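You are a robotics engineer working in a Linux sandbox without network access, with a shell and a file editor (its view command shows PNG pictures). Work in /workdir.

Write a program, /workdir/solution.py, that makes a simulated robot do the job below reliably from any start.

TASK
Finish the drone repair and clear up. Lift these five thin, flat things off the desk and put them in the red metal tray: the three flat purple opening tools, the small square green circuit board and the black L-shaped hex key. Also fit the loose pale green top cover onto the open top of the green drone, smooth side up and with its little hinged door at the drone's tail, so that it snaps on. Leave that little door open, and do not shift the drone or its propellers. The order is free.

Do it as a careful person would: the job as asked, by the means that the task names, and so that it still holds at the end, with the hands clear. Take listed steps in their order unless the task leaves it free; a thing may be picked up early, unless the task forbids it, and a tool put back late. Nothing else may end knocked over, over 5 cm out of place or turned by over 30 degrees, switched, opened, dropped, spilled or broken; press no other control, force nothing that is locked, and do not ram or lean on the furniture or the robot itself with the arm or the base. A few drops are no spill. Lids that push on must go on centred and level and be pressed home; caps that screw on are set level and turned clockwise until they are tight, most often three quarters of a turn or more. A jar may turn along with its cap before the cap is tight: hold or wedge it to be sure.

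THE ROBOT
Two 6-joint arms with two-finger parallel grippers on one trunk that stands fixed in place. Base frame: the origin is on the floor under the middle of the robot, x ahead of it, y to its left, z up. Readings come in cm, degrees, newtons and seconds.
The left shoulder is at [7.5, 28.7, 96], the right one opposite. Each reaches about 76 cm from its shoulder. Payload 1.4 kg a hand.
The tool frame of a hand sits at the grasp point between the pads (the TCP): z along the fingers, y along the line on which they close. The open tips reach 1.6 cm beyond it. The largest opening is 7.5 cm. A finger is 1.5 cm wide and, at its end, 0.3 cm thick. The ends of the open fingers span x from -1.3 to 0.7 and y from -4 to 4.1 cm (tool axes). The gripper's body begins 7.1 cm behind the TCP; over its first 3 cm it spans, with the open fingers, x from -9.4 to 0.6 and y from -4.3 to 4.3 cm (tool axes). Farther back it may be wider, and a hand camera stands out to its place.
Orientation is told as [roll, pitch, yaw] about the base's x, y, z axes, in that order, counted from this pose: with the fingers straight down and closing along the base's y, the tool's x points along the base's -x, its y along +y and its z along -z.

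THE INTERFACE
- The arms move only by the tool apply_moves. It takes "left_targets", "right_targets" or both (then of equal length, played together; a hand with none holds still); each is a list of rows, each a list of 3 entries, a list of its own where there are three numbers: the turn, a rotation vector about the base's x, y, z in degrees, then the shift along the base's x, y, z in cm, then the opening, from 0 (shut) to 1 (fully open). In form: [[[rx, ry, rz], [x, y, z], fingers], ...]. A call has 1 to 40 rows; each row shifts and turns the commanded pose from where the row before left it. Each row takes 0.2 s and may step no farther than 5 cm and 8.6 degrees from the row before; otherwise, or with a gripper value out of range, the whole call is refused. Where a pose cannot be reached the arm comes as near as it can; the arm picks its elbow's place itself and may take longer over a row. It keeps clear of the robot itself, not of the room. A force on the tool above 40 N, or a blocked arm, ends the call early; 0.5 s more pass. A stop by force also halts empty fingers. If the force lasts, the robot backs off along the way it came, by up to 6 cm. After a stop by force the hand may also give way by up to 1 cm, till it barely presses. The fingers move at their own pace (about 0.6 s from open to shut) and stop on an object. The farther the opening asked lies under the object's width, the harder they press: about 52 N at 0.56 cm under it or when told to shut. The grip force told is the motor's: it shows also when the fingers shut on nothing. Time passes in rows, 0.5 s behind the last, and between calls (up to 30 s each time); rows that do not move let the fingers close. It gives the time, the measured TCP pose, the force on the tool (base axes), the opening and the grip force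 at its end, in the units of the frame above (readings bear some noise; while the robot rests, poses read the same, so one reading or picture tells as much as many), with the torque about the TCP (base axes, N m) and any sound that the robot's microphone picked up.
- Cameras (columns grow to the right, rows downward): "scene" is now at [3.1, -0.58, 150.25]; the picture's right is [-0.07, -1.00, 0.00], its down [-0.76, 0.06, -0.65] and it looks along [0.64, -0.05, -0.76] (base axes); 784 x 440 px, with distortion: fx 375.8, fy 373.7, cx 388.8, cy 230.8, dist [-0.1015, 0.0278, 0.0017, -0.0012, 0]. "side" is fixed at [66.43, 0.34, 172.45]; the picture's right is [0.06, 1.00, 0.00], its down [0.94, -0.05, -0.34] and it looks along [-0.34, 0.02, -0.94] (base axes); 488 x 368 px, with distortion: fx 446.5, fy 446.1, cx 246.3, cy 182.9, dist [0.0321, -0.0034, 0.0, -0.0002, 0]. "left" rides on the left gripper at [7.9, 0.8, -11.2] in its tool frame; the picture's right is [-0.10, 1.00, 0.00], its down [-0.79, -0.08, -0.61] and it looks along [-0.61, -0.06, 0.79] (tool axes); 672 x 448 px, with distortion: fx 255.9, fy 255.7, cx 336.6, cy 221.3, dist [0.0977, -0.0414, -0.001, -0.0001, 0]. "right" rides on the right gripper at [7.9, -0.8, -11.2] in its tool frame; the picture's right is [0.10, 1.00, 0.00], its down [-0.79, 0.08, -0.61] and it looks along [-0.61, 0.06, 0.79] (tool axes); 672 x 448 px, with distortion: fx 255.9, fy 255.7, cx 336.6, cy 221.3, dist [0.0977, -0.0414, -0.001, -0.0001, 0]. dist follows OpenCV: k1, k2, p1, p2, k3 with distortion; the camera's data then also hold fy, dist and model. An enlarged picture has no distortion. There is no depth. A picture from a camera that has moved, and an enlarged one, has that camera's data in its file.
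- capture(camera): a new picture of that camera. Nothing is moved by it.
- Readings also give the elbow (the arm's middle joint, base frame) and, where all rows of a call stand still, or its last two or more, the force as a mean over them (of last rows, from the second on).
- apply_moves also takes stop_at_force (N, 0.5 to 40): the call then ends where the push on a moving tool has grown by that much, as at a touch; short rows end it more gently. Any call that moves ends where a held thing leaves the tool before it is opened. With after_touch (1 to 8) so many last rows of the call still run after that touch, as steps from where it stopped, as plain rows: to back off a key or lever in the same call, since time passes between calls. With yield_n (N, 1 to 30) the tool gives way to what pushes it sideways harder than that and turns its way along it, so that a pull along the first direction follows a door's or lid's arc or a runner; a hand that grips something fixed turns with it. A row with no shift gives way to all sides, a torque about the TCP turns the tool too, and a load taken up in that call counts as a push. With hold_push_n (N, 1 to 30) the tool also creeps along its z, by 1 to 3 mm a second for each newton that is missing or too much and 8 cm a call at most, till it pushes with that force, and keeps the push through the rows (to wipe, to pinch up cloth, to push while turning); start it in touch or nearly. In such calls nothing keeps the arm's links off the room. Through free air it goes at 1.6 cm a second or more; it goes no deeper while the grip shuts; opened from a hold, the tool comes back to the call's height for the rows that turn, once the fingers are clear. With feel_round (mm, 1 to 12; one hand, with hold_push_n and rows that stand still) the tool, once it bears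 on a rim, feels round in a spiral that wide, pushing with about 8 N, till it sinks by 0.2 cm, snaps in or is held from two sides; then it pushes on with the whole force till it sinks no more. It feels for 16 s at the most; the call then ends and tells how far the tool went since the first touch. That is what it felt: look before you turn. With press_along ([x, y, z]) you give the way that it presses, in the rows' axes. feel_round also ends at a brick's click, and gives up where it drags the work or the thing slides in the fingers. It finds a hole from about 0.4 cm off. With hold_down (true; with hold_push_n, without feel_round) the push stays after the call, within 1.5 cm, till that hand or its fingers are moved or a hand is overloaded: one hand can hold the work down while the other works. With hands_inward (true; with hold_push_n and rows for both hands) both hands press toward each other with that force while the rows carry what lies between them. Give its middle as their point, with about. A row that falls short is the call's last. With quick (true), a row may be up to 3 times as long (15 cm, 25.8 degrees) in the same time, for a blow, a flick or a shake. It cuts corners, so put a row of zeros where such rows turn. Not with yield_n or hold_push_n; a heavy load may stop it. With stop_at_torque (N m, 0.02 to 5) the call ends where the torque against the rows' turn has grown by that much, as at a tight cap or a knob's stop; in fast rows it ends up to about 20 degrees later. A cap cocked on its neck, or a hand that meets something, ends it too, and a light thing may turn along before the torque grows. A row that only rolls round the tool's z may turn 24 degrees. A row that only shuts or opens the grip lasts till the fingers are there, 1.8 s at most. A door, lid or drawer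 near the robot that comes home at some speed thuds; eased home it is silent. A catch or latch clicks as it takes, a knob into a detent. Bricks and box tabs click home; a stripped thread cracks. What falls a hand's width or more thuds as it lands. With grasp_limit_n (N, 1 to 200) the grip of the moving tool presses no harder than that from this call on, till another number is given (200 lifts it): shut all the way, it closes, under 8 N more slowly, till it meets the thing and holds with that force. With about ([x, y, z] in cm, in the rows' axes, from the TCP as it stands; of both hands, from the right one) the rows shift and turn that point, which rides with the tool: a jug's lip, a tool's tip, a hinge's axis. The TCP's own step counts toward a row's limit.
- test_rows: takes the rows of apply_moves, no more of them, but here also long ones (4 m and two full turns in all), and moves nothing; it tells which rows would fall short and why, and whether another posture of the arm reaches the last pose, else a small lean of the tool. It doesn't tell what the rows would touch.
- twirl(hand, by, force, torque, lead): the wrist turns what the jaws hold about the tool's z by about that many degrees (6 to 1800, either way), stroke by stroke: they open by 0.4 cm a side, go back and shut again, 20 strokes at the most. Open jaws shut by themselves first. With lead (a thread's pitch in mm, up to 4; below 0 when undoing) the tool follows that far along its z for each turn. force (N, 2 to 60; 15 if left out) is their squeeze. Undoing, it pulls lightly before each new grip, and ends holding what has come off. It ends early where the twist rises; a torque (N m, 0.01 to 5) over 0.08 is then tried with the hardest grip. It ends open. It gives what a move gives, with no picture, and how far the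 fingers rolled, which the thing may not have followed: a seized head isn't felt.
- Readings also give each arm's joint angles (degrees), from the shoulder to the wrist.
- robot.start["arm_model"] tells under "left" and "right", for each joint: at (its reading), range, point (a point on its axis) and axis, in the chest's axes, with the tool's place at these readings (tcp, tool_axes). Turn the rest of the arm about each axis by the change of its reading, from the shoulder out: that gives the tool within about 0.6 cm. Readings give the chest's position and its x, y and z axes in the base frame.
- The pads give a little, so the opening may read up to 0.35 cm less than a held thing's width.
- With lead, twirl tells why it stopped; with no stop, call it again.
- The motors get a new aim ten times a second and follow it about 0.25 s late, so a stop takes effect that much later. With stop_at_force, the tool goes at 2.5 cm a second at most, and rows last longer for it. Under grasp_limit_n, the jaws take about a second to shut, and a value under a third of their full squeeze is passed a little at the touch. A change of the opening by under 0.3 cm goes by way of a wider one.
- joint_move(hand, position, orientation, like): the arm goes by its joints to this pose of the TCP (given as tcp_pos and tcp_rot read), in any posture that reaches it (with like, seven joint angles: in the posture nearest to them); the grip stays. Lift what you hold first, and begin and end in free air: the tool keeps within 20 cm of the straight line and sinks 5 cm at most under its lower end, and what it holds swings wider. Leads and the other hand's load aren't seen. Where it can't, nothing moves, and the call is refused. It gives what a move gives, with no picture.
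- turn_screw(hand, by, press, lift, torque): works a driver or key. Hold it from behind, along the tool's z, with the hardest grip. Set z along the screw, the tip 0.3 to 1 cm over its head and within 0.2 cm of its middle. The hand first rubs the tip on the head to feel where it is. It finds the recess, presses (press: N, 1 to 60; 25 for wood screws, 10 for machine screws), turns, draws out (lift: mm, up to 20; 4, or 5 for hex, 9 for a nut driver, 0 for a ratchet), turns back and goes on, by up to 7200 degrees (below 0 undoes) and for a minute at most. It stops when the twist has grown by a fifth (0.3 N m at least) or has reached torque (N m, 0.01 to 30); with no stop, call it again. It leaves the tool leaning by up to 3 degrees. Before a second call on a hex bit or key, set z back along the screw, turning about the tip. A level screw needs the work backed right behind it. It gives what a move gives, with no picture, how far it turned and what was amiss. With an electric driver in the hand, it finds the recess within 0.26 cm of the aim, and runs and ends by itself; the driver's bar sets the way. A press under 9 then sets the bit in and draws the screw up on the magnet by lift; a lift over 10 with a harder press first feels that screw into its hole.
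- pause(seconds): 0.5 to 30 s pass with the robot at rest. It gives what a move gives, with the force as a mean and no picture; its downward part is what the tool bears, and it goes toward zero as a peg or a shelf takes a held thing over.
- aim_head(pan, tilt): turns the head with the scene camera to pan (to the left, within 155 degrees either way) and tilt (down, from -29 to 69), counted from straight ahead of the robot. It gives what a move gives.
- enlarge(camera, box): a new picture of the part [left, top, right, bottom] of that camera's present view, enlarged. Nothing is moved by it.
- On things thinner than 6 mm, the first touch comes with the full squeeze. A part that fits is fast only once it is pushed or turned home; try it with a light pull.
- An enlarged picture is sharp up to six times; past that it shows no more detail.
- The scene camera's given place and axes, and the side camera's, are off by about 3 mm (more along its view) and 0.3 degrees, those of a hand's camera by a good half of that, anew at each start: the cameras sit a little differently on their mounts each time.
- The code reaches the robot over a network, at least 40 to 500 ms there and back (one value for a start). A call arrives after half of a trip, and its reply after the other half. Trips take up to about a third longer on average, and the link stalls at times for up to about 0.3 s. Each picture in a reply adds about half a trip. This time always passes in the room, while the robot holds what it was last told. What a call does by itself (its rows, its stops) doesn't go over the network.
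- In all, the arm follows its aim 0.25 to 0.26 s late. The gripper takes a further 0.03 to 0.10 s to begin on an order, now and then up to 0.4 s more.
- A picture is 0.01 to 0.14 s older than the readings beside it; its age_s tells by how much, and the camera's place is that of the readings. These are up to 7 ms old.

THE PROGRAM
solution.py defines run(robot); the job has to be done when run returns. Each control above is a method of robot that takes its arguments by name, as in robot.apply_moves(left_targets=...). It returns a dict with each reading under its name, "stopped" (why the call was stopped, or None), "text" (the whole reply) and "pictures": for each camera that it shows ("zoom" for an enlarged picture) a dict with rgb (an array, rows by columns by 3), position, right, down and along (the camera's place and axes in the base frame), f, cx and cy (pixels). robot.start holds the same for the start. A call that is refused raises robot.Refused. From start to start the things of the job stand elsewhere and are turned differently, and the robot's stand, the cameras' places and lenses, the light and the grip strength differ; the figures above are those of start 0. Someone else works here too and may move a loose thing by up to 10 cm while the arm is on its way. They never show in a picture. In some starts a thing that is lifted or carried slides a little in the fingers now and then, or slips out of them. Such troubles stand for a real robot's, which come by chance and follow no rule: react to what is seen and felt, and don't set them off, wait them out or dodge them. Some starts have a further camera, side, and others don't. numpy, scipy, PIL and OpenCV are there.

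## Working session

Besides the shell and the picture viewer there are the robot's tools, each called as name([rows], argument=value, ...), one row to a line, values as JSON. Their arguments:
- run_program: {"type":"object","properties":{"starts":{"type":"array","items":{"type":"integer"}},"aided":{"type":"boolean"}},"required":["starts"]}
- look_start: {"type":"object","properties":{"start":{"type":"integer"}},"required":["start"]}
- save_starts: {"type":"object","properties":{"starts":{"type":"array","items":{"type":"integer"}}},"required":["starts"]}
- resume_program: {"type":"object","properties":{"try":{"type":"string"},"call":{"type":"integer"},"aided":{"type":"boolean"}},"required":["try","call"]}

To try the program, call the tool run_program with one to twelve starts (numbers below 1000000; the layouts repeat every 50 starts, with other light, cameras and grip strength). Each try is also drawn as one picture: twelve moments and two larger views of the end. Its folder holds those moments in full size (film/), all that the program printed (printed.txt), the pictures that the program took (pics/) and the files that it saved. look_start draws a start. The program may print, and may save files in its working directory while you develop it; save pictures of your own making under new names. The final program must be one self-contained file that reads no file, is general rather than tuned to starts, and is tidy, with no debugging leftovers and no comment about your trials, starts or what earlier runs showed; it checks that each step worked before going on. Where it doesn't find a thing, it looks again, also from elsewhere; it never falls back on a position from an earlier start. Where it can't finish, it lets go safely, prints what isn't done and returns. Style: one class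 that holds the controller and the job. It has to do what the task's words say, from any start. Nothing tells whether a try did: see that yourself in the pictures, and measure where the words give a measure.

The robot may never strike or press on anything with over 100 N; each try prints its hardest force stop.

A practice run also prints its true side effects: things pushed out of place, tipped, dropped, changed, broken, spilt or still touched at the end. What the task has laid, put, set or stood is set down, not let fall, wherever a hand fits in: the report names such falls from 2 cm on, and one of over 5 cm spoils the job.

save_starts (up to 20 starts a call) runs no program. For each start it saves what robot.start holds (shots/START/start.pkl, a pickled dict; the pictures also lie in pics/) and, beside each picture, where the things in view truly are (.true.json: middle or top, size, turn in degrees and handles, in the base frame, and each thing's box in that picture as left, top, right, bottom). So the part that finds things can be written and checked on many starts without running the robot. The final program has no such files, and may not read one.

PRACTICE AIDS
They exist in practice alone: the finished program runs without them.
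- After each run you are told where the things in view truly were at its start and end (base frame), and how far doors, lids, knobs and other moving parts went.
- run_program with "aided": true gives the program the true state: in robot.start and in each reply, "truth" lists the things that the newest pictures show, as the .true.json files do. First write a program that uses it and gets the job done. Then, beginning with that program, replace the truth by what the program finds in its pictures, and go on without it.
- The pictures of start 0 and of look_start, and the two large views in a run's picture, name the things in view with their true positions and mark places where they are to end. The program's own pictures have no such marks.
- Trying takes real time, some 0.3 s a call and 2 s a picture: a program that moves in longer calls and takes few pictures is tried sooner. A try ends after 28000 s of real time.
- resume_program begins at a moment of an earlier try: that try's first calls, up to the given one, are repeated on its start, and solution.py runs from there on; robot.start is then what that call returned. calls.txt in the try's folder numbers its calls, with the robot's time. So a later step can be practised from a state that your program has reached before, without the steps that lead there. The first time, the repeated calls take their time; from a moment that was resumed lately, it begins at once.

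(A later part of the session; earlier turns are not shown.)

View /workdir/tmp/side.png

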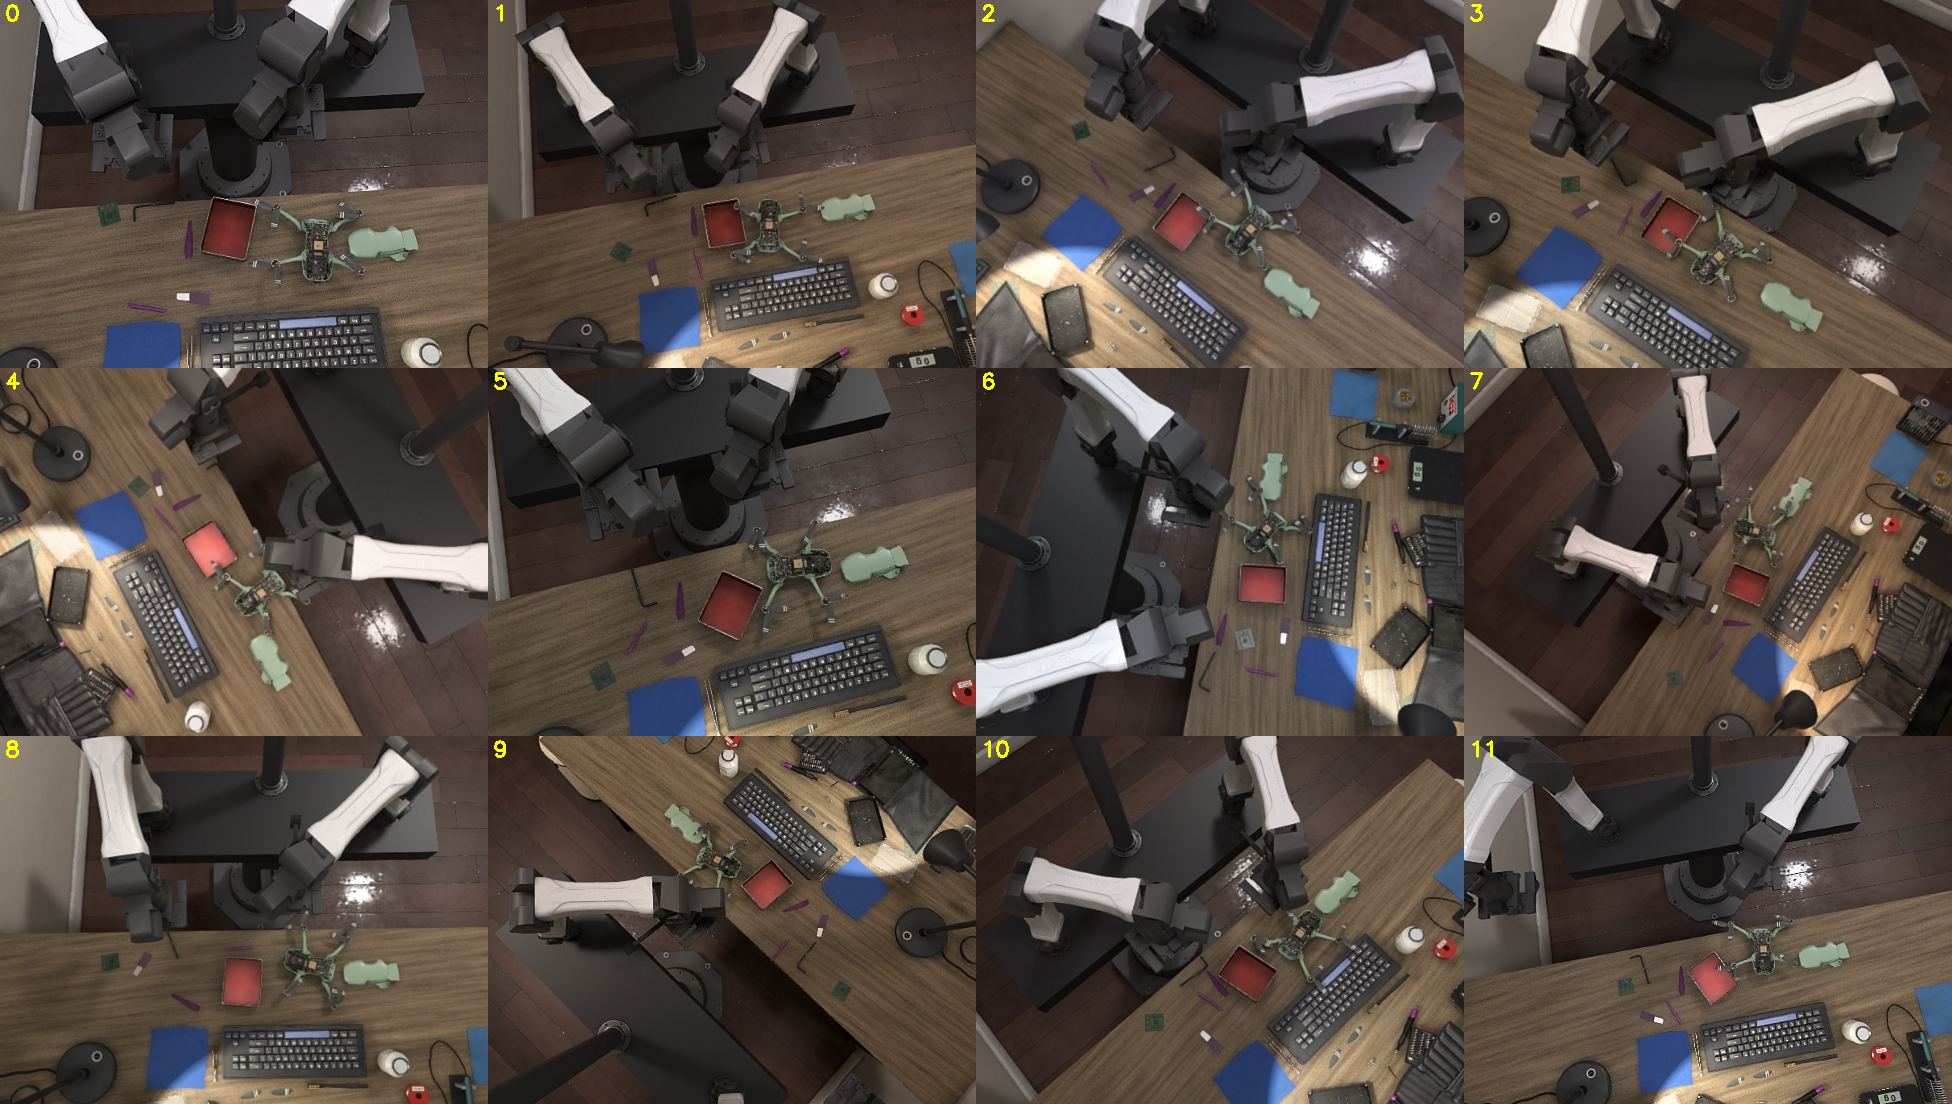

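```bash
cd /workdir; python3 - <<'E'
import json,glob,collections
c=collections.Counter()
ex={}
for f in glob.glob('shots/*/pics/*.true.json'):
    for t in json.load(open(f))['things']:
        k=(t['name'],tuple(sorted(t)))
        c[k]+=1; ex[k]=t
for k,v in sorted(c.items()): print(v,ex[k])
import pickle
for s in range(20):
    st=pickle.load(open(f'shots/{s}/start.pkl','rb'))
    p=st['pictures']
    print(s,[ (k,p[k]['rgb'].shape[:2],p[k]['f'],np.round(p[k]['dist'],3).tolist() if 0 else p[k]['dist'][0]) for k in p], p['scene']['position'])
E
```

```text
80 {'name': 'camera drone', 'centre': [44.0, 14.2, 77.1], 'size': [7.1, 14.0, 4.0], 'yaw': 75.0, 'tilt': 1, 'foot_top_z': [75.0, 79.1], 'box': [352, 191, 405, 261]}
35 {'name': 'chipped propeller blade', 'centre': [35.7, 18.7, 78.1], 'moves': 'turns', 'axis': [0.0, 0.0, 1.0], 'pivot': [36.4, 21.2, 78.1], 'now': -0.0, 'shut_open': [0.0, 360.0], 'box': [371, 127, 419, 144]}
5 {'name': 'chipped propeller blade', 'centre': [35.7, 18.7, 78.1], 'moves': 'turns', 'axis': [0.0, 0.0, 1.0], 'pivot': [36.4, 21.2, 78.1], 'now': -0.0, 'shut_open': [0.0, 360.0]}
39 {'name': 'drone camera', 'centre': [37.7, 15.3, 77.2], 'moves': 'turns', 'axis': [0.22, 0.98, -0.01], 'pivot': [37.6, 15.3, 77.2], 'now': 0.0, 'shut_open': [0.0, -85.0], 'box': [382, 187, 399, 200]}
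13 {'name': 'drone camera', 'centre': [43.8, 6.6, 77.1], 'moves': 'turns', 'axis': [-0.87, -0.5, 0.0], 'pivot': [43.8, 6.5, 77.1], 'now': 0.0, 'shut_open': [0.0, -85.0]}
21 {'name': 'front left drone arm', 'centre': [38.6, 7.6, 78.3], 'handles': [[38.5, 7.6, 78.8]], 'moves': 'turns', 'axis': [0.01, 0.01, 1.0], 'pivot': [41.3, 11.6, 78.1], 'now': 0.0, 'shut_open': [0.0, 100.0], 'box': [319, 190, 366, 223]}
3 {'name': 'front left drone arm', 'centre': [35.4, 17.5, 78.1], 'handles': [[35.3, 17.6, 78.6]], 'moves': 'turns', 'axis': [0.0, 0.0, 1.0], 'pivot': [40.0, 16.1, 78.0], 'now': 0.0, 'shut_open': [0.0, 100.0]}
26 {'name': 'front left first propeller blade', 'centre': [39.5, 7.9, 80.2], 'moves': 'turns', 'axis': [0.01, 0.01, 1.0], 'pivot': [37.6, 6.1, 80.3], 'now': 0.6, 'shut_open': [0.0, 360.0], 'box': [323, 207, 346, 227]}
6 {'name': 'front left first propeller blade', 'centre': [49.8, 7.5, 80.0], 'moves': 'turns', 'axis': [0.0, 0.0, 1.0], 'pivot': [51.3, 5.3, 80.1], 'now': 0.0, 'shut_open': [0.0, 360.0]}
16 {'name': 'front left motor', 'centre': [37.8, 6.4, 79.7], 'moves': 'turns', 'axis': [0.01, 0.01, 1.0], 'pivot': [37.8, 6.4, 80.0], 'now': -0.1, 'shut_open': [0.0, 360.0], 'box': [322, 202, 334, 215]}
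12 {'name': 'front left motor', 'centre': [37.8, 6.4, 79.7], 'moves': 'turns', 'axis': [0.01, 0.01, 1.0], 'pivot': [37.8, 6.4, 80.0], 'now': -0.1, 'shut_open': [0.0, 360.0]}
36 {'name': 'front left second propeller blade', 'centre': [39.8, 8.8, 80.4], 'moves': 'turns', 'axis': [0.01, 0.01, 1.0], 'pivot': [37.6, 7.1, 80.4], 'now': 1.0, 'shut_open': [0.0, 360.0], 'box': [330, 207, 360, 234]}
8 {'name': 'front left second propeller blade', 'centre': [48.3, 20.7, 80.2], 'moves': 'turns', 'axis': [0.0, 0.0, 1.0], 'pivot': [49.7, 23.2, 80.3], 'now': 0.0, 'shut_open': [0.0, 360.0]}
49 {'name': 'front right drone arm', 'centre': [41.9, 22.2, 78.1], 'handles': [[42.0, 22.2, 78.5]], 'moves': 'turns', 'axis': [-0.01, -0.01, -1.0], 'pivot': [42.6, 17.4, 78.0], 'now': 0.1, 'shut_open': [0.0, 100.0], 'box': [401, 203, 456, 227]}
3 {'name': 'front right drone arm', 'centre': [36.3, 12.8, 78.1], 'handles': [[36.3, 12.8, 78.6]], 'moves': 'turns', 'axis': [0.0, 0.0, -1.0], 'pivot': [41.1, 12.4, 78.0], 'now': 0.0, 'shut_open': [0.0, 100.0]}
41 {'name': 'front right first propeller blade', 'centre': [39.2, 23.8, 80.1], 'moves': 'turns', 'axis': [0.01, 0.01, 1.0], 'pivot': [41.7, 23.4, 80.2], 'now': -1.0, 'shut_open': [0.0, 360.0], 'box': [449, 193, 465, 222]}
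3 {'name': 'front right first propeller blade', 'centre': [36.6, 2.0, 80.1], 'moves': 'turns', 'axis': [0.0, 0.0, 1.0], 'pivot': [35.1, 4.1, 80.2], 'now': -0.0, 'shut_open': [0.0, 360.0]}
34 {'name': 'front right motor', 'centre': [41.8, 23.7, 79.5], 'moves': 'turns', 'axis': [0.01, 0.01, 1.0], 'pivot': [41.8, 23.7, 79.8], 'now': 0.1, 'shut_open': [0.0, 360.0], 'box': [596, 195, 612, 207]}
26 {'name': 'front right motor', 'centre': [41.8, 23.7, 79.5], 'moves': 'turns', 'axis': [0.01, 0.01, 1.0], 'pivot': [41.8, 23.7, 79.8], 'now': 0.1, 'shut_open': [0.0, 360.0]}
49 {'name': 'front right second propeller blade', 'centre': [32.5, 2.0, 80.1], 'moves': 'turns', 'axis': [0.0, 0.0, 1.0], 'pivot': [34.8, 3.2, 80.2], 'now': -0.0, 'shut_open': [0.0, 360.0], 'box': [281, 146, 313, 183]}
3 {'name': 'front right second propeller blade', 'centre': [49.9, -0.5, 80.1], 'moves': 'turns', 'axis': [0.0, 0.0, 1.0], 'pivot': [50.1, 2.2, 80.2], 'now': -0.0, 'shut_open': [0.0, 360.0]}
80 {'name': 'hex key', 'centre': [32.8, -14.0, 75.2], 'size': [9.5, 3.6, 0.5], 'yaw': -81.0, 'tilt': 0, 'foot_top_z': [75.0, 75.5], 'handles': [[31.2, -13.3, 75.2]], 'box': [135, 148, 204, 189]}
70 {'name': 'pry tool', 'centre': [50.7, -6.4, 75.2], 'size': [1.6, 8.8, 0.5], 'yaw': 92.0, 'tilt': 0, 'foot_top_z': [75.0, 75.5], 'box': [376, 215, 382, 251]}
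10 {'name': 'pry tool', 'centre': [50.7, -6.4, 75.2], 'size': [1.6, 8.8, 0.5], 'yaw': 92.0, 'tilt': 0, 'foot_top_z': [75.0, 75.5]}
22 {'name': 'rear left drone arm', 'centre': [38.0, 19.9, 76.5], 'handles': [[37.3, 20.8, 76.5]], 'moves': 'turns', 'axis': [0.0, 0.0, -1.0], 'pivot': [41.3, 16.3, 76.4], 'now': 0.0, 'shut_open': [0.0, 100.0], 'box': [374, 126, 426, 176]}
2 {'name': 'rear left drone arm', 'centre': [41.8, 24.8, 76.5], 'handles': [[41.4, 25.9, 76.5]], 'moves': 'turns', 'axis': [0.0, 0.0, -1.0], 'pivot': [43.8, 20.4, 76.4], 'now': 0.0, 'shut_open': [0.0, 100.0]}
32 {'name': 'rear left first propeller blade', 'centre': [37.7, 19.2, 78.0], 'moves': 'turns', 'axis': [0.0, 0.0, 1.0], 'pivot': [37.0, 22.0, 78.1], 'now': 0.0, 'shut_open': [0.0, 360.0], 'box': [377, 142, 425, 161]}
4 {'name': 'rear left first propeller blade', 'centre': [37.7, 19.2, 78.0], 'moves': 'turns', 'axis': [0.0, 0.0, 1.0], 'pivot': [37.0, 22.0, 78.1], 'now': 0.0, 'shut_open': [0.0, 360.0]}
12 {'name': 'rear left motor', 'centre': [36.5, 21.6, 77.4], 'moves': 'turns', 'axis': [0.0, 0.0, 1.0], 'pivot': [36.5, 21.6, 77.7], 'now': 0.0, 'shut_open': [0.0, 360.0], 'box': [411, 129, 426, 142]}
12 {'name': 'rear left motor', 'centre': [36.5, 21.6, 77.4], 'moves': 'turns', 'axis': [0.0, 0.0, 1.0], 'pivot': [36.5, 21.6, 77.7], 'now': 0.0, 'shut_open': [0.0, 360.0]}
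39 {'name': 'rear right drone arm', 'centre': [40.7, 6.0, 76.5], 'handles': [[40.1, 5.0, 76.5]], 'moves': 'turns', 'axis': [0.0, 0.0, 1.0], 'pivot': [42.6, 10.6, 76.4], 'now': 0.0, 'shut_open': [0.0, 100.0], 'box': [273, 164, 327, 188]}
1 {'name': 'rear right drone arm', 'centre': [41.5, 20.0, 76.5], 'handles': [[40.4, 20.4, 76.5]], 'moves': 'turns', 'axis': [0.0, 0.0, 1.0], 'pivot': [46.3, 18.6, 76.4], 'now': 0.0, 'shut_open': [0.0, 100.0]}
52 {'name': 'rear right first propeller blade', 'centre': [42.4, 4.1, 78.0], 'moves': 'turns', 'axis': [0.0, 0.0, 1.0], 'pivot': [39.7, 3.9, 78.1], 'now': 0.0, 'shut_open': [0.0, 360.0], 'box': [278, 173, 293, 208]}
4 {'name': 'rear right first propeller blade', 'centre': [41.2, 8.4, 78.0], 'moves': 'turns', 'axis': [0.0, 0.0, 1.0], 'pivot': [38.5, 9.1, 78.1], 'now': 0.0, 'shut_open': [0.0, 360.0]}
25 {'name': 'rear right motor', 'centre': [39.8, 3.8, 77.4], 'moves': 'turns', 'axis': [0.0, 0.0, 1.0], 'pivot': [39.8, 3.8, 77.7], 'now': 0.0, 'shut_open': [0.0, 360.0], 'box': [273, 166, 287, 179]}
23 {'name': 'rear right motor', 'centre': [39.8, 3.8, 77.4], 'moves': 'turns', 'axis': [0.0, 0.0, 1.0], 'pivot': [39.8, 3.8, 77.7], 'now': 0.0, 'shut_open': [0.0, 360.0]}
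44 {'name': 'rear right second propeller blade', 'centre': [40.1, 0.4, 78.0], 'moves': 'turns', 'axis': [0.0, 0.0, 1.0], 'pivot': [40.2, 3.1, 78.1], 'now': -0.0, 'shut_open': [0.0, 360.0], 'box': [234, 174, 278, 184]}
4 {'name': 'rear right second propeller blade', 'centre': [30.5, 7.7, 78.0], 'moves': 'turns', 'axis': [0.0, 0.0, 1.0], 'pivot': [31.3, 10.3, 78.1], 'now': -0.0, 'shut_open': [0.0, 360.0]}
16 {'name': 'red battery tray', 'centre': [41.5, 2.1, 76.7], 'size': [10.0, 12.4, 3.4], 'yaw': 90.0, 'tilt': 0, 'foot_top_z': [75.0, 78.4], 'box': [257, 177, 338, 259]}
80 {'name': 'red battery tray', 'top': [41.5, 2.1, 75.2], 'size': [9.4, 11.8], 'yaw': 90.0}
77 {'name': 'spare motor board', 'centre': [43.9, -26.3, 75.1], 'size': [4.4, 4.8, 0.3], 'yaw': -38.0, 'tilt': 0, 'foot_top_z': [75.0, 75.3], 'box': [105, 222, 146, 253]}
3 {'name': 'spare motor board', 'centre': [50.7, -33.9, 75.1], 'size': [4.4, 4.8, 0.3], 'yaw': 91.0, 'tilt': 0, 'foot_top_z': [75.0, 75.3]}
70 {'name': 'steel case opener', 'centre': [50.8, -18.3, 75.2], 'size': [2.3, 7.2, 0.4], 'yaw': 100.0, 'tilt': 0, 'foot_top_z': [75.0, 75.3], 'box': [177, 250, 199, 272]}
10 {'name': 'steel case opener', 'centre': [50.8, -18.3, 75.2], 'size': [2.3, 7.2, 0.4], 'yaw': 100.0, 'tilt': 0, 'foot_top_z': [75.0, 75.3]}
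77 {'name': 'wide opening wedge', 'centre': [38.7, -6.0, 75.2], 'size': [1.8, 8.6, 0.4], 'yaw': 90.0, 'tilt': 0, 'foot_top_z': [75.0, 75.4], 'box': [239, 175, 255, 219]}
3 {'name': 'wide opening wedge', 'centre': [49.2, -12.0, 75.2], 'size': [1.8, 8.6, 0.4], 'yaw': -92.0, 'tilt': 0, 'foot_top_z': [75.0, 75.4]}
0 [('scene', (440, 784), 375.8, np.float64(-0.1015)), ('right', (448, 672), 255.9, np.float64(0.0977)), ('left', (448, 672), 255.9, np.float64(0.0977)), ('side', (368, 488), 446.5, np.float64(0.0321))] [  3.1   -0.58 150.25]
1 [('scene', (440, 784), 411.0, np.float64(-0.1015)), ('right', (448, 672), 255.9, np.float64(0.0977)), ('left', (448, 672), 255.9, np.float64(0.0977)), ('side', (368, 488), 492.7, np.float64(0.0321))] [  2.2    1.16 149.21]
2 [('scene', (440, 784), 425.8, np.float64(-0.1015)), ('right', (448, 672), 255.9, np.float64(0.0977)), ('left', (448, 672), 255.9, np.float64(0.0977)), ('side', (368, 488), 395.3, np.float64(0.0321))] [  2.66  -0.16 149.62]
3 [('scene', (440, 784), 346.1, np.float64(-0.1015)), ('right', (448, 672), 255.9, np.float64(0.0977)), ('left', (448, 672), 255.9, np.float64(0.0977)), ('side', (368, 488), 409.0, np.float64(0.0321))] [  0.75   1.64 148.02]
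4 [('scene', (440, 784), 355.3, np.float64(-0.1015)), ('right', (448, 672), 255.9, np.float64(0.0977)), ('left', (448, 672), 255.9, np.float64(0.0977)), ('side', (368, 488), 395.7, np.float64(0.0321))] [  1.57   1.58 148.67]
5 [('scene', (440, 784), 373.6, np.float64(-0.1015)), ('right', (448, 672), 255.9, np.float64(0.0977)), ('left', (448, 672), 255.9, np.float64(0.0977)), ('side', (368, 488), 468.1, np.float64(0.0321))] [  1.24  -1.12 148.3 ]
6 [('scene', (440, 784), 322.8, np.float64(-0.1015)), ('right', (448, 672), 255.9, np.float64(0.0977)), ('left', (448, 672), 255.9, np.float64(0.0977)), ('side', (368, 488), 358.6, np.float64(0.0321))] [  1.75   2.69 149.2 ]
7 [('scene', (440, 784), 426.9, np.float64(-0.1015)), ('right', (448, 672), 255.9, np.float64(0.0977)), ('left', (448, 672), 255.9, np.float64(0.0977)), ('side', (368, 488), 440.6, np.float64(0.0321))] [  1.98  -1.   148.94]
8 [('scene', (440, 784), 324.0, np.float64(-0.1015)), ('right', (448, 672), 255.9, np.float64(0.0977)), ('left', (448, 672), 255.9, np.float64(0.0977)), ('side', (368, 488), 388.1, np.float64(0.0321))] [  2.36  -1.19 149.39]
9 [('scene', (440, 784), 392.9, np.float64(-0.1015)), ('right', (448, 672), 255.9, np.float64(0.0977)), ('left', (448, 672), 255.9, np.float64(0.0977)), ('side', (368, 488), 359.1, np.float64(0.0321))] [  2.59  -1.42 149.71]
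10 [('scene', (440, 784), 351.8, np.float64(-0.1015)), ('right', (448, 672), 255.9, np.float64(0.0977)), ('left', (448, 672), 255.9, np.float64(0.0977)), ('side', (368, 488), 492.7, np.float64(0.0321))] [  1.08  -0.27 148.09]
11 [('scene', (440, 784), 347.2, np.float64(-0.1015)), ('right', (448, 672), 255.9, np.float64(0.0977)), ('left', (448, 672), 255.9, np.float64(0.0977)), ('side', (368, 488), 357.6, np.float64(0.0321))] [  1.15  -1.74 148.35]
12 [('scene', (440, 784), 379.9, np.float64(-0.1015)), ('right', (448, 672), 255.9, np.float64(0.0977)), ('left', (448, 672), 255.9, np.float64(0.0977)), ('side', (368, 488), 390.1, np.float64(0.0321))] [  1.13  -1.37 148.26]
13 [('scene', (440, 784), 420.2, np.float64(-0.1015)), ('right', (448, 672), 255.9, np.float64(0.0977)), ('left', (448, 672), 255.9, np.float64(0.0977)), ('side', (368, 488), 492.7, np.float64(0.0321))] [  0.96  -0.71 148.04]
14 [('scene', (440, 784), 419.7, np.float64(-0.1015)), ('right', (448, 672), 255.9, np.float64(0.0977)), ('left', (448, 672), 255.9, np.float64(0.0977)), ('side', (368, 488), 492.7, np.float64(0.0321))] [  2.77   0.68 149.8 ]
15 [('scene', (440, 784), 398.1, np.float64(-0.1015)), ('right', (448, 672), 255.9, np.float64(0.0977)), ('left', (448, 672), 255.9, np.float64(0.0977)), ('side', (368, 488), 422.1, np.float64(0.0321))] [  1.84   1.41 148.89]
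16 [('scene', (440, 784), 312.4, np.float64(-0.1015)), ('right', (448, 672), 255.9, np.float64(0.0977)), ('left', (448, 672), 255.9, np.float64(0.0977)), ('side', (368, 488), 397.9, np.float64(0.0321))] [  0.84   1.3  148.02]
17 [('scene', (440, 784), 386.6, np.float64(-0.1015)), ('right', (448, 672), 255.9, np.float64(0.0977)), ('left', (448, 672), 255.9, np.float64(0.0977)), ('side', (368, 488), 413.1, np.float64(0.0321))] [  1.75   1.19 148.75]
18 [('scene', (440, 784), 370.8, np.float64(-0.1015)), ('right', (448, 672), 255.9, np.float64(0.0977)), ('left', (448, 672), 255.9, np.float64(0.0977)), ('side', (368, 488), 416.3, np.float64(0.0321))] [  1.89  -1.07 148.87]
19 [('scene', (440, 784), 395.7, np.float64(-0.1015)), ('right', (448, 672), 255.9, np.float64(0.0977)), ('left', (448, 672), 255.9, np.float64(0.0977)), ('side', (368, 488), 492.7, np.float64(0.0321))] [  2.18  -1.04 149.16]
```

save_starts(starts=[20,21,22,23,24,25,26,27,28,29,30,31,32,33,34,35,36,37,38,39])

```text
shots/20: start.pkl, pics/000_scene.true.json, pics/000_right.true.json, pics/000_left.true.json, pics/000_side.true.json
shots/21: start.pkl, pics/000_scene.true.json, pics/000_right.true.json, pics/000_left.true.json, pics/000_side.true.json
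shots/22: start.pkl, pics/000_scene.true.json, pics/000_right.true.json, pics/000_left.true.json, pics/000_side.true.json
shots/23: start.pkl, pics/000_scene.true.json, pics/000_right.true.json, pics/000_left.true.json, pics/000_side.true.json
shots/24: start.pkl, pics/000_scene.true.json, pics/000_right.true.json, pics/000_left.true.json, pics/000_side.true.json
shots/25: start.pkl, pics/000_scene.true.json, pics/000_right.true.json, pics/000_left.true.json, pics/000_side.true.json
shots/26: start.pkl, pics/000_scene.true.json, pics/000_right.true.json, pics/000_left.true.json, pics/000_side.true.json
shots/27: start.pkl, pics/000_scene.true.json, pics/000_right.true.json, pics/000_left.true.json, pics/000_side.true.json
shots/28: start.pkl, pics/000_scene.true.json, pics/000_right.true.json, pics/000_left.true.json, pics/000_side.true.json
shots/29: start.pkl, pics/000_scene.true.json, pics/000_right.true.json, pics/000_left.true.json, pics/000_side.true.json
shots/30: start.pkl, pics/000_scene.true.json, pics/000_right.true.json, pics/000_left.true.json, pics/000_side.true.json
shots/31: start.pkl, pics/000_scene.true.json, pics/000_right.true.json, pics/000_left.true.json, pics/000_side.true.json
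shots/32: start.pkl, pics/000_scene.true.json, pics/000_right.true.json, pics/000_left.true.json, pics/000_side.true.json
shots/33: start.pkl, pics/000_scene.true.json, pics/000_right.true.json, pics/000_left.true.json, pics/000_side.true.json
shots/34: start.pkl, pics/000_scene.true.json, pics/000_right.true.json, pics/000_left.true.json, pics/000_side.true.json
shots/35: start.pkl, pics/000_scene.true.json, pics/000_right.true.json, pics/000_left.true.json, pics/000_side.true.json
shots/36: start.pkl, pics/000_scene.true.json, pics/000_right.true.json, pics/000_left.true.json, pics/000_side.true.json
shots/37: start.pkl, pics/000_scene.true.json, pics/000_right.true.json, pics/000_left.true.json, pics/000_side.true.json
shots/38: start.pkl, pics/000_scene.true.json, pics/000_right.true.json, pics/000_left.true.json, pics/000_side.true.json
shots/39: start.pkl, pics/000_scene.true.json, pics/000_right.true.json, pics/000_left.true.json, pics/000_side.true.json
```

```bash
cd /workdir; cat > base.py <<'E'
import numpy as np, cv2, pickle, time
from scipy.spatial.transform import Rotation as Rot
R0=np.diag([-1.,1,-1])
def rpy2R(rpy): return Rot.from_euler('xyz',rpy,degrees=True).as_matrix()@R0
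def project(p,X):
    X=np.atleast_2d(X)-p['position']
    x=X@p['right']/(X@p['along']); y=X@p['down']/(X@p['along'])
    d=p.get('dist')
    if d is not None:
        r2=x*x+y*y; k=1+d[0]*r2+d[1]*r2*r2
        x,y=x*k+2*d[2]*x*y+d[3]*(r2+2*x*x), y*k+d[2]*(r2+2*y*y)+2*d[3]*x*y
    return np.c_[p['f']*x+p['cx'],p.get('fy',p['f'])*y+p['cy']]
class B:
    def __init__(s,robot):
        s.r=robot; s.st=dict(robot.start); s.n=0
        s.pos={h:np.array(s.st[h+'_tcp_pos']) for h in('left','right')}
        s.R={h:rpy2R(s.st[h+'_tcp_rot']) for h in('left','right')}
        s.g={h:s.st[h+'_grip_width']/7.5 for h in('left','right')}
    def rows(s,h,pos,R,g,n=None,step=4.5):
        d=np.array(pos,float)-s.pos[h]; rv=Rot.from_matrix(R@s.R[h].T).as_rotvec(degrees=True)
        if n is None: n=max(1,int(np.ceil(max(np.linalg.norm(d)/step,np.linalg.norm(rv)/8))))
        s.pos[h]=np.array(pos,float); s.R[h]=R; s.g[h]=g
        return [[(rv/n).tolist(),(d/n).tolist(),float(min(1,g))]]*n
    def go(s,h,pos,rpy=None,g=None,step=4.5,**kw):
        R=s.R[h] if rpy is None else rpy2R(rpy)
        g=s.g[h] if g is None else g
        t=time.time()
        s.st=s.r.apply_moves(**{h+'_targets':s.rows(h,pos,R,g,step=step)},**kw)
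        s.show(h); return s.st
    def show(s,h):
        st=s.st
        print('t',st['t'],h,'cmd',np.round(s.pos[h],2),'got',st[h+'_tcp_pos'],st[h+'_tcp_rot'],'F',st[h+'_force'],'w',st[h+'_grip_width'],st[h+'_grasp_force'],'j',st[h+'_joint angles'],st['stopped'],list(st.get('pictures',{})))
    def save(s,name,res):
        pickle.dump(res,open(f'{name}.pkl','wb'))
    def cap(s,cam,name):
        r=s.r.capture(camera=cam); s.save(name,r); return r['pictures'][cam]
    def zoom(s,cam,box,name):
        r=s.r.enlarge(camera=cam,box=[int(v) for v in box]); s.save(name,r); return r['pictures']['zoom']
E
cat > x1.py <<'E'
def run(robot):
    b=B(robot)
    r=b.go('left',[22,45,100],[0,0,0]); print(r['text']); print(r.keys())
    b.go('right',[22,-45,100],[0,0,0])
    r=robot.aim_head(pan=0,tilt=58); print(r['text'],list(r['pictures']))
    p=b.cap('scene','scene')
    for nm,c,w in [('drone',[48,16.7,78],130),('cover',[47,32,76],130),('tray',[42.5,-2,76],130),('a',[40,-20,75],130),('b',[56,-14,75],130),('all',[45,0,75],392)]:
        u,v=project(p,np.array(c,float))[0]
        h=w*440/784
        z=b.zoom('scene',[u-w/2,v-h/2,u+w/2,v+h/2],'z_'+nm)
        print(nm,{k:(v if k!='rgb' else v.shape) for k,v in z.items()})
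    z=b.zoom('scene',[300,200,380,280],'z_sq')
    print({k:(v if k!='rgb' else v.shape) for k,v in z.items()})
    b.go('left',[46,32,90],[0,0,0])
    p=b.cap('left','l_cover')
    z=b.zoom('left',[224,100,448,250],'lz_cover')
    print({k:(v if k!='rgb' else v.shape) for k,v in z.items()})
    b.go('left',[42,32,86],[0,25,0])
    p=b.cap('left','l_cover2')
    b.go('left',[46,17,92],[0,0,0])
    p=b.cap('left','l_drone')
    z=b.zoom('left',[224,100,448,250],'lz_drone')
    print(robot.capture(camera='left')['text'])
E
cat base.py x1.py > solution.py
```

```text
(no output)
```

run_program(starts=[0], aided=true)

```text
start 0: the program ran to its end; ended at 24 s after 20 calls; force stops 0; side effects: none; picture: runs/003_start0/film.png
truly, at the start (base frame, cm): hex key middle [36.9, -18.6, 75.2], turned -87.0 degrees; red battery tray top [42.5, -1.9, 75.2], turned -105.0 degrees; wide opening wedge middle [43.7, -11.0, 75.2], turned 90.0 degrees; pry tool middle [58.0, -19.9, 75.2], turned 162.0 degrees; steel case opener middle [56.6, -10.1, 75.2], turned -7.0 degrees; spare motor board middle [36.9, -28.7, 75.1], turned -75.0 degrees; camera drone middle [48.0, 16.7, 77.0], turned -100.0 degrees; rear right second propeller blade middle [37.6, 5.7, 78.0], turned to -3.7 degrees (shut 0.0, open 360.0); rear right motor middle [38.5, 8.9, 77.4], turned to -0.1 degrees (shut 0.0, open 360.0); rear right first propeller blade middle [41.2, 8.4, 78.0], turned to 0.0 degrees (shut 0.0, open 360.0); rear right drone arm middle [40.0, 10.8, 76.5], turned to 0.0 degrees (shut 0.0, open 100.0); chipped propeller blade middle [39.2, 24.3, 78.1], turned to -0.0 degrees (shut 0.0, open 360.0); rear left first propeller blade middle [41.2, 24.2,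 78.0], turned to 0.0 degrees (shut 0.0, open 360.0); red battery tray middle [42.5, -1.9, 76.7], turned -105.0 degrees; rear left motor middle [40.8, 26.9, 77.4], turned to 0.0 degrees (shut 0.0, open 360.0); rear left drone arm middle [41.8, 24.8, 76.5], turned to 0.0 degrees (shut 0.0, open 100.0)
truly, at the end (base frame, cm): hex key middle [36.9, -18.6, 75.2], turned -87.0 degrees; red battery tray top [42.5, -1.9, 75.2], turned -105.0 degrees; wide opening wedge middle [43.7, -11.0, 75.2], turned 90.0 degrees; pry tool middle [58.0, -19.9, 75.2], turned 162.0 degrees; steel case opener middle [56.6, -10.1, 75.2], turned -7.0 degrees; spare motor board middle [36.9, -28.7, 75.1], turned -75.0 degrees; camera drone middle [48.0, 16.7, 77.0], turned -100.0 degrees; front left second propeller blade middle [51.7, 22.5, 80.2], turned to 0.0 degrees (shut 0.0, open 360.0); front left first propeller blade middle [52.0, 23.4, 80.0], turned to 0.0 degrees (shut 0.0, open 360.0); screw of the front left second propeller blade middle [53.8, 24.4, 80.3], turned -103.0 degrees; drone power button middle [46.2, 14.6, 76.7], slid to -0.0 (shut 0.0, open 0.1); screw of the front left first propeller blade middle [53.8, 25.4, 80.1], turned -103.0 degrees; screw of the front right first propeller blade middle [51.2, 7.7, 80.2], turned -103.0 degrees; front left motor middle [53.5, 25.0, 79.5], turned to -0.0 degrees (shut 0.0, open 360.0); front left drone arm middle [52.8, 23.7, 78.1], turned to 0.0 degrees (shut 0.0, open 100.0); rear left first propeller blade middle [41.2, 24.2, 78.0], turned to 0.0 degrees (shut 0.0, open 360.0)
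truly, parts that move: rear right second propeller blade turns from 0 (shut) to 360 (open) degrees: -3.7 at the start, -3.7 to -3.7 on the way, -3.7 at the end; rear right motor turns from 0 (shut) to 360 (open) degrees: -0.1 at the start, -0.1 to -0.1 on the way, -0.1 at the end; rear right first propeller blade turns from 0 (shut) to 360 (open) degrees: 0 at the start, 0 to 0 on the way, 0 at the end; rear right drone arm turns from 0 (shut) to 100 (open) degrees: 0 at the start, 0 to 0 on the way, 0 at the end; chipped propeller blade turns from 0 (shut) to 360 (open) degrees: -0 at the start, -0 to -0 on the way, -0 at the end; rear left first propeller blade turns from 0 (shut) to 360 (open) degrees: 0 at the start, 0 to 0 on the way, 0 at the end; rear left motor turns from 0 (shut) to 360 (open) degrees: 0 at the start, 0 to 0 on the way, 0 at the end; rear left drone arm turns from 0 (shut) to 100 (open) degrees: 0 at the start, 0 to 0 on the way, 0 at the end
ray([ 5.293e-01, -5.000e-04, -8.484e-01]), 'f': 2232.6, 'cx': 842.2, 'cy': 254.4, 'age_s': 0.03, 'rgb': (443, 784, 3)}
cover {'position': array([  2.29,  -0.  , 149.19]), 'right': array([-0.001, -1.   ,  0.   ]), 'down': array([-8.484e-01,  8.000e-04, -5.293e-01]), 'along': array([ 5.293e-01, -5.000e-04, -8.484e-01]), 'f': 2172.0, 'cx': 1211.9, 'cy': 206.6, 'age_s': 0.039, 'rgb': (443, 784, 3)}
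tray {'position': array([  2.29,  -0.  , 149.19]), 'right': array([-0.001, -1.   ,  0.   ]), 'down': array([-8.484e-01,  8.000e-04, -5.293e-01]), 'along': array([ 5.293e-01, -5.000e-04, -8.484e-01]), 'f': 2255.1, 'cx': 341.8, 'cy': 96.2, 'age_s': 0.052, 'rgb': (443, 784, 3)}
a {'position': array([  2.29,  -0.  , 149.19]), 'right': array([-0.001, -1.   ,  0.   ]), 'down': array([-8.484e-01,  8.000e-04, -5.293e-01]), 'along': array([ 5.293e-01, -5.000e-04, -8.484e-01]), 'f': 2210.4, 'cx': -142.7, 'cy': 30.7, 'age_s': 0.038, 'rgb': (443, 784, 3)}
b {'position': array([  2.29,  -0.  , 149.19]), 'right': array([-0.001, -1.   ,  0.   ]), 'down': array([-8.484e-01,  8.000e-04, -5.293e-01]), 'along': array([ 5.293e-01, -5.000e-04, -8.484e-01]), 'f': 2234.2, 'cx': 52.0, 'cy': 381.7, 'age_s': 0.031, 'rgb': (443, 784, 3)}
all {'position': array([  2.29,  -0.  , 149.19]), 'right': array([-0.001, -1.   ,  0.   ]), 'down': array([-8.484e-01,  8.000e-04, -5.293e-01]), 'along': array([ 5.293e-01, -5.000e-04, -8.484e-01]), 'f': 724.6, 'cx': 392.6, 'cy': 195.3, 'age_s': 0.047, 'rgb': (443, 784, 3)}
{'position': array([  2.29,  -0.  , 149.19]), 'right': array([-0.001, -1.   ,  0.   ]), 'down': array([-8.484e-01,  8.000e-04, -5.293e-01]), 'along': array([ 5.293e-01, -5.000e-04, -8.484e-01]), 'f': 2058.8, 'cx': 660.6, 'cy': 171.0, 'age_s': 0.036, 'rgb': (443, 784, 3)}
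t 15.6 left cmd [46. 32. 90.] got [45.96, 32.04, 90.32] [-0.4, -0.7, -0.3] F [-10.7, -0.7, -1.9] w 7.5 0.0 j [-2.7, 40.0, 0.0, 67.8, 71.5, 89.6, -3.1] None []
{'position': array([ 38.  ,  32.91, 101.34]), 'right': array([ 0.1032,  0.9947, -0.0067]), 'down': array([ 0.7797, -0.0767,  0.6214]), 'along': array([ 0.6175, -0.0694, -0.7835]), 'f': 776.2, 'cx': 337.7, 'cy': 360.8, 'age_s': 0.025, 'rgb': (448, 672, 3)}
t 19.0 left cmd [42. 32. 86.] got [43.75, 32.03, 86.65] [-0.1, 15.1, 0.0] F [-8.3, 0.2, -1.8] w 7.5 0.0 j [-2.6, 53.6, 0.0, 56.9, 84.6, 90.5, -2.4] None []
t 21.8 left cmd [46. 17. 92.] got [46.6, 17.06, 92.15] [-0.1, -5.3, -0.3] F [5.8, -2.5, 0.3] w 7.5 0.1 j [16.6, 41.5, 0.0, 60.7, 72.7, 91.4, 16.2] None []
taken
```

```bash
cd /workdir; ls runs/003_start0 runs/003_start0/pics; head -c 2500 runs/003_start0/printed.txt; cat runs/003_start0/calls.txt | cut -c1-150
```

```text
runs/003_start0:
calls.txt
film
film.png
l_cover.pkl
l_cover2.pkl
l_drone.pkl
lz_cover.pkl
lz_drone.pkl
pics
printed.txt
scene.pkl
solution.py
z_a.pkl
z_all.pkl
z_b.pkl
z_cover.pkl
z_drone.pkl
z_sq.pkl
z_tray.pkl

runs/003_start0/pics:
000_left.json
000_left.png
000_right.json
000_right.png
000_scene.json
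000_scene.png
000_side.json
000_side.png
005_scene.json
005_scene.png
006_zoom.json
006_zoom.png
007_zoom.json
007_zoom.png
008_zoom.json
008_zoom.png
009_zoom.json
009_zoom.png
010_zoom.json
010_zoom.png
011_zoom.json
011_zoom.png
012_zoom.json
012_zoom.png
015_left.json
015_left.png
016_zoom.json
016_zoom.png
019_left.json
019_left.png
021_left.json
021_left.png
022_zoom.json
022_zoom.png
023_left.json
023_left.png
t 2.7 left cmd [ 22.  45. 100.] got [21.71, 44.88, 99.86] [0.3, 0.4, 0.0] F [-2.7, -2.0, -2.2] w 7.5 0.1 j [-36.2, -4.6, 0.0, 104.8, 79.9, 90.5, -36.2] None []
t: 2.7
left_tcp_pos: [21.71, 44.88, 99.86]
left_tcp_rot: [0.3, 0.4, 0.0]
left_force: [-2.7, -2.0, -2.2]
left_ft_torque: [0.08, 0.02, 0.08]
left_grip_width: 7.5
left_grasp_force: 0.1
left_joint angles: [-36.2, -4.6, 0.0, 104.8, 79.9, 90.5, -36.2]
left_elbow: [5.85, 29.84, 122.64]
right_tcp_pos: [29.9, -15.05, 100.62]
right_tcp_rot: [0.2, -0.7, 0.2]
right_force: [0.4, -0.9, 0.1]
right_ft_torque: [-0.05, 0.01, 0.0]
right_grip_width: 7.51
right_grasp_force: 0.1
right_joint angles: [27.9, 10.2, 0.0, 87.4, 81.8, 90.1, 27.8]
right_elbow: [12.2, -26.58, 121.8]
left joints allow a turn about the tool's z of: [80.0, -170.0]
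chest position: [-0.0, 0.0, 96.01]
chest axes: [[1.0, 0.0, 0.0], [0.0, 1.0, 0.0], [0.0, 0.0, 1.0]]
head pan, tilt: [-4.3, 49.7]
dict_keys(['stopped', 'text', 't', 'left_tcp_pos', 'left_tcp_rot', 'left_force', 'left_ft_torque', 'left_grip_width', 'left_grasp_force', 'left_joint angles', 'left_elbow', 'right_tcp_pos', 'right_tcp_rot', 'right_force', 'right_ft_torque', 'right_grip_width', 'right_grasp_force', 'right_joint angles', 'right_elbow', "left joints allow a turn about the tool's z of", 'chest position', 'chest axes', 'head pan, tilt', 'truth', 'pictures'])
t 5.2 right cmd [ 22. -45. 100.] got [21.69, -44.95, 100.0] [-0.3, 0.2, 0.1] F [-1.6, 1.6, 0.1] w 7.51 0.1 j [-36.4, -4.6, 0.0, 104.5, 80.1, 90.4, -36.5] None []
t: 6.8
left_tcp_pos: [21.74, 44.88, 99.86]
left_tcp_rot: [0.3, 0.3, 0.0]
left_force: [-2.9, -1.9, -1.2]
left_ft_torque: [0.03, 0.04, 0.03]
left_grip_width: 7.5
left_grasp_force: 0.1
left_joint angles: [-36.2, -4.5, 0.0, 104.8, 79.9, 90.4, -36.2]
left_elbow: [5.85, 29.84, 122.64]
right_tcp_pos: [21.68, -44.96, 100.01]
right_tcp_rot: [-0.3, 0.3, 0.0]
right_force: [-1.6, 1.5, -2.0]
right_ft_torque: [-0.07, 0.02, -0.04]
right_grip_width: 7.51
right_grasp_force: 0.0
right_joint angles: [-36.4, -4.6, 0.0, 104.5, 80.2, 90.4, -36.4]
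right_elbow: [5.8, -29.72, 122.3]
chest position: [-0.0, 0.0, 96.01]
chest axes: [[1.0, 0.0, 0.0], [0.0, 1.0, 0.0], [0.0, 0.0, 1.0]]
head pan, tilt: [-0.1, 58.0] []
drone {'position': array([  2.29,  -0.  , 149.19]), 'right': array([-0.001, -1.   ,  0.   ]), 'down': array([-8.484e-01,  8.000e-04, -5.293e-01]), 'along': array([ 5.293e-01, -5.000e-04, -8.484e-01]), 'f': 2232.6, 'cx': 842.2, 'cy': 254.4, 'age_s': 0.03, 'rgb': (443, 784, 3)}
cover {'positi1 2.7 s apply_moves
2 5.2 s apply_moves
3 6.8 s aim_head
4 7.3 s capture
5 8.1 s enlarge
6 8.9 s enlarge
7 9.7 s enlarge
8 10.4 s enlarge
9 11.2 s enlarge
10 12.0 s enlarge
11 12.8 s enlarge
12 15.6 s apply_moves
13 16.0 s capture
14 16.8 s enlarge
15 19.0 s apply_moves
16 19.6 s capture
17 21.8 s apply_moves
18 22.3 s capture
19 23.1 s enlarge
20 23.9 s capture
```

View /workdir/runs/003_start0/pics/011_zoom.png

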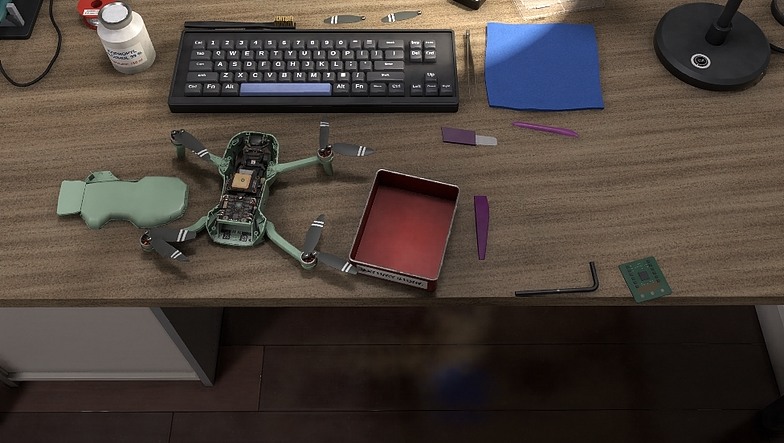

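```bash
cd /workdir; cat > m.py <<'E'
import sys, cv2, numpy as np, pickle
def load(f):
    if f.endswith('.pkl'):
        r=pickle.load(open(f,'rb')); p=r['pictures'] if 'pictures' in r else {'a':r}
        return list(p.values())[-1]['rgb'][...,::-1].copy()
    return cv2.imread(f)
def mont(files,cols,out,scale=1,label=True):
    ims=[load(f) if isinstance(f,str) else f for f in files]
    if scale!=1: ims=[cv2.resize(i,None,fx=scale,fy=scale,interpolation=cv2.INTER_AREA if scale<1 else cv2.INTER_CUBIC) for i in ims]
    H=max(i.shape[0] for i in ims); W=max(i.shape[1] for i in ims)
    rows=(len(ims)+cols-1)//cols
    M=np.zeros((rows*H,cols*W,3),np.uint8)
    for k,i in enumerate(ims):
        if i.ndim==2: i=cv2.cvtColor(i,cv2.COLOR_GRAY2BGR)
        i=i.copy()
        if label and isinstance(files[k],str): cv2.putText(i,'/'.join(files[k].split('/')[-2:]).replace('pics/','')[:-4],(3,14),0,0.45,(0,255,255),1)
        M[k//cols*H:k//cols*H+i.shape[0],k%cols*W:k%cols*W+i.shape[1]]=i
    cv2.imwrite(out,M)
if __name__=='__main__':
    mont(sys.argv[3:],int(sys.argv[1]),'/workdir/tmp/m.png',float(sys.argv[2]))
E
cd runs/003_start0; python3 ../../m.py 2 1 z_drone.pkl z_cover.pkl z_tray.pkl z_a.pkl z_b.pkl l_cover.pkl
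```

```text
(no output)
```

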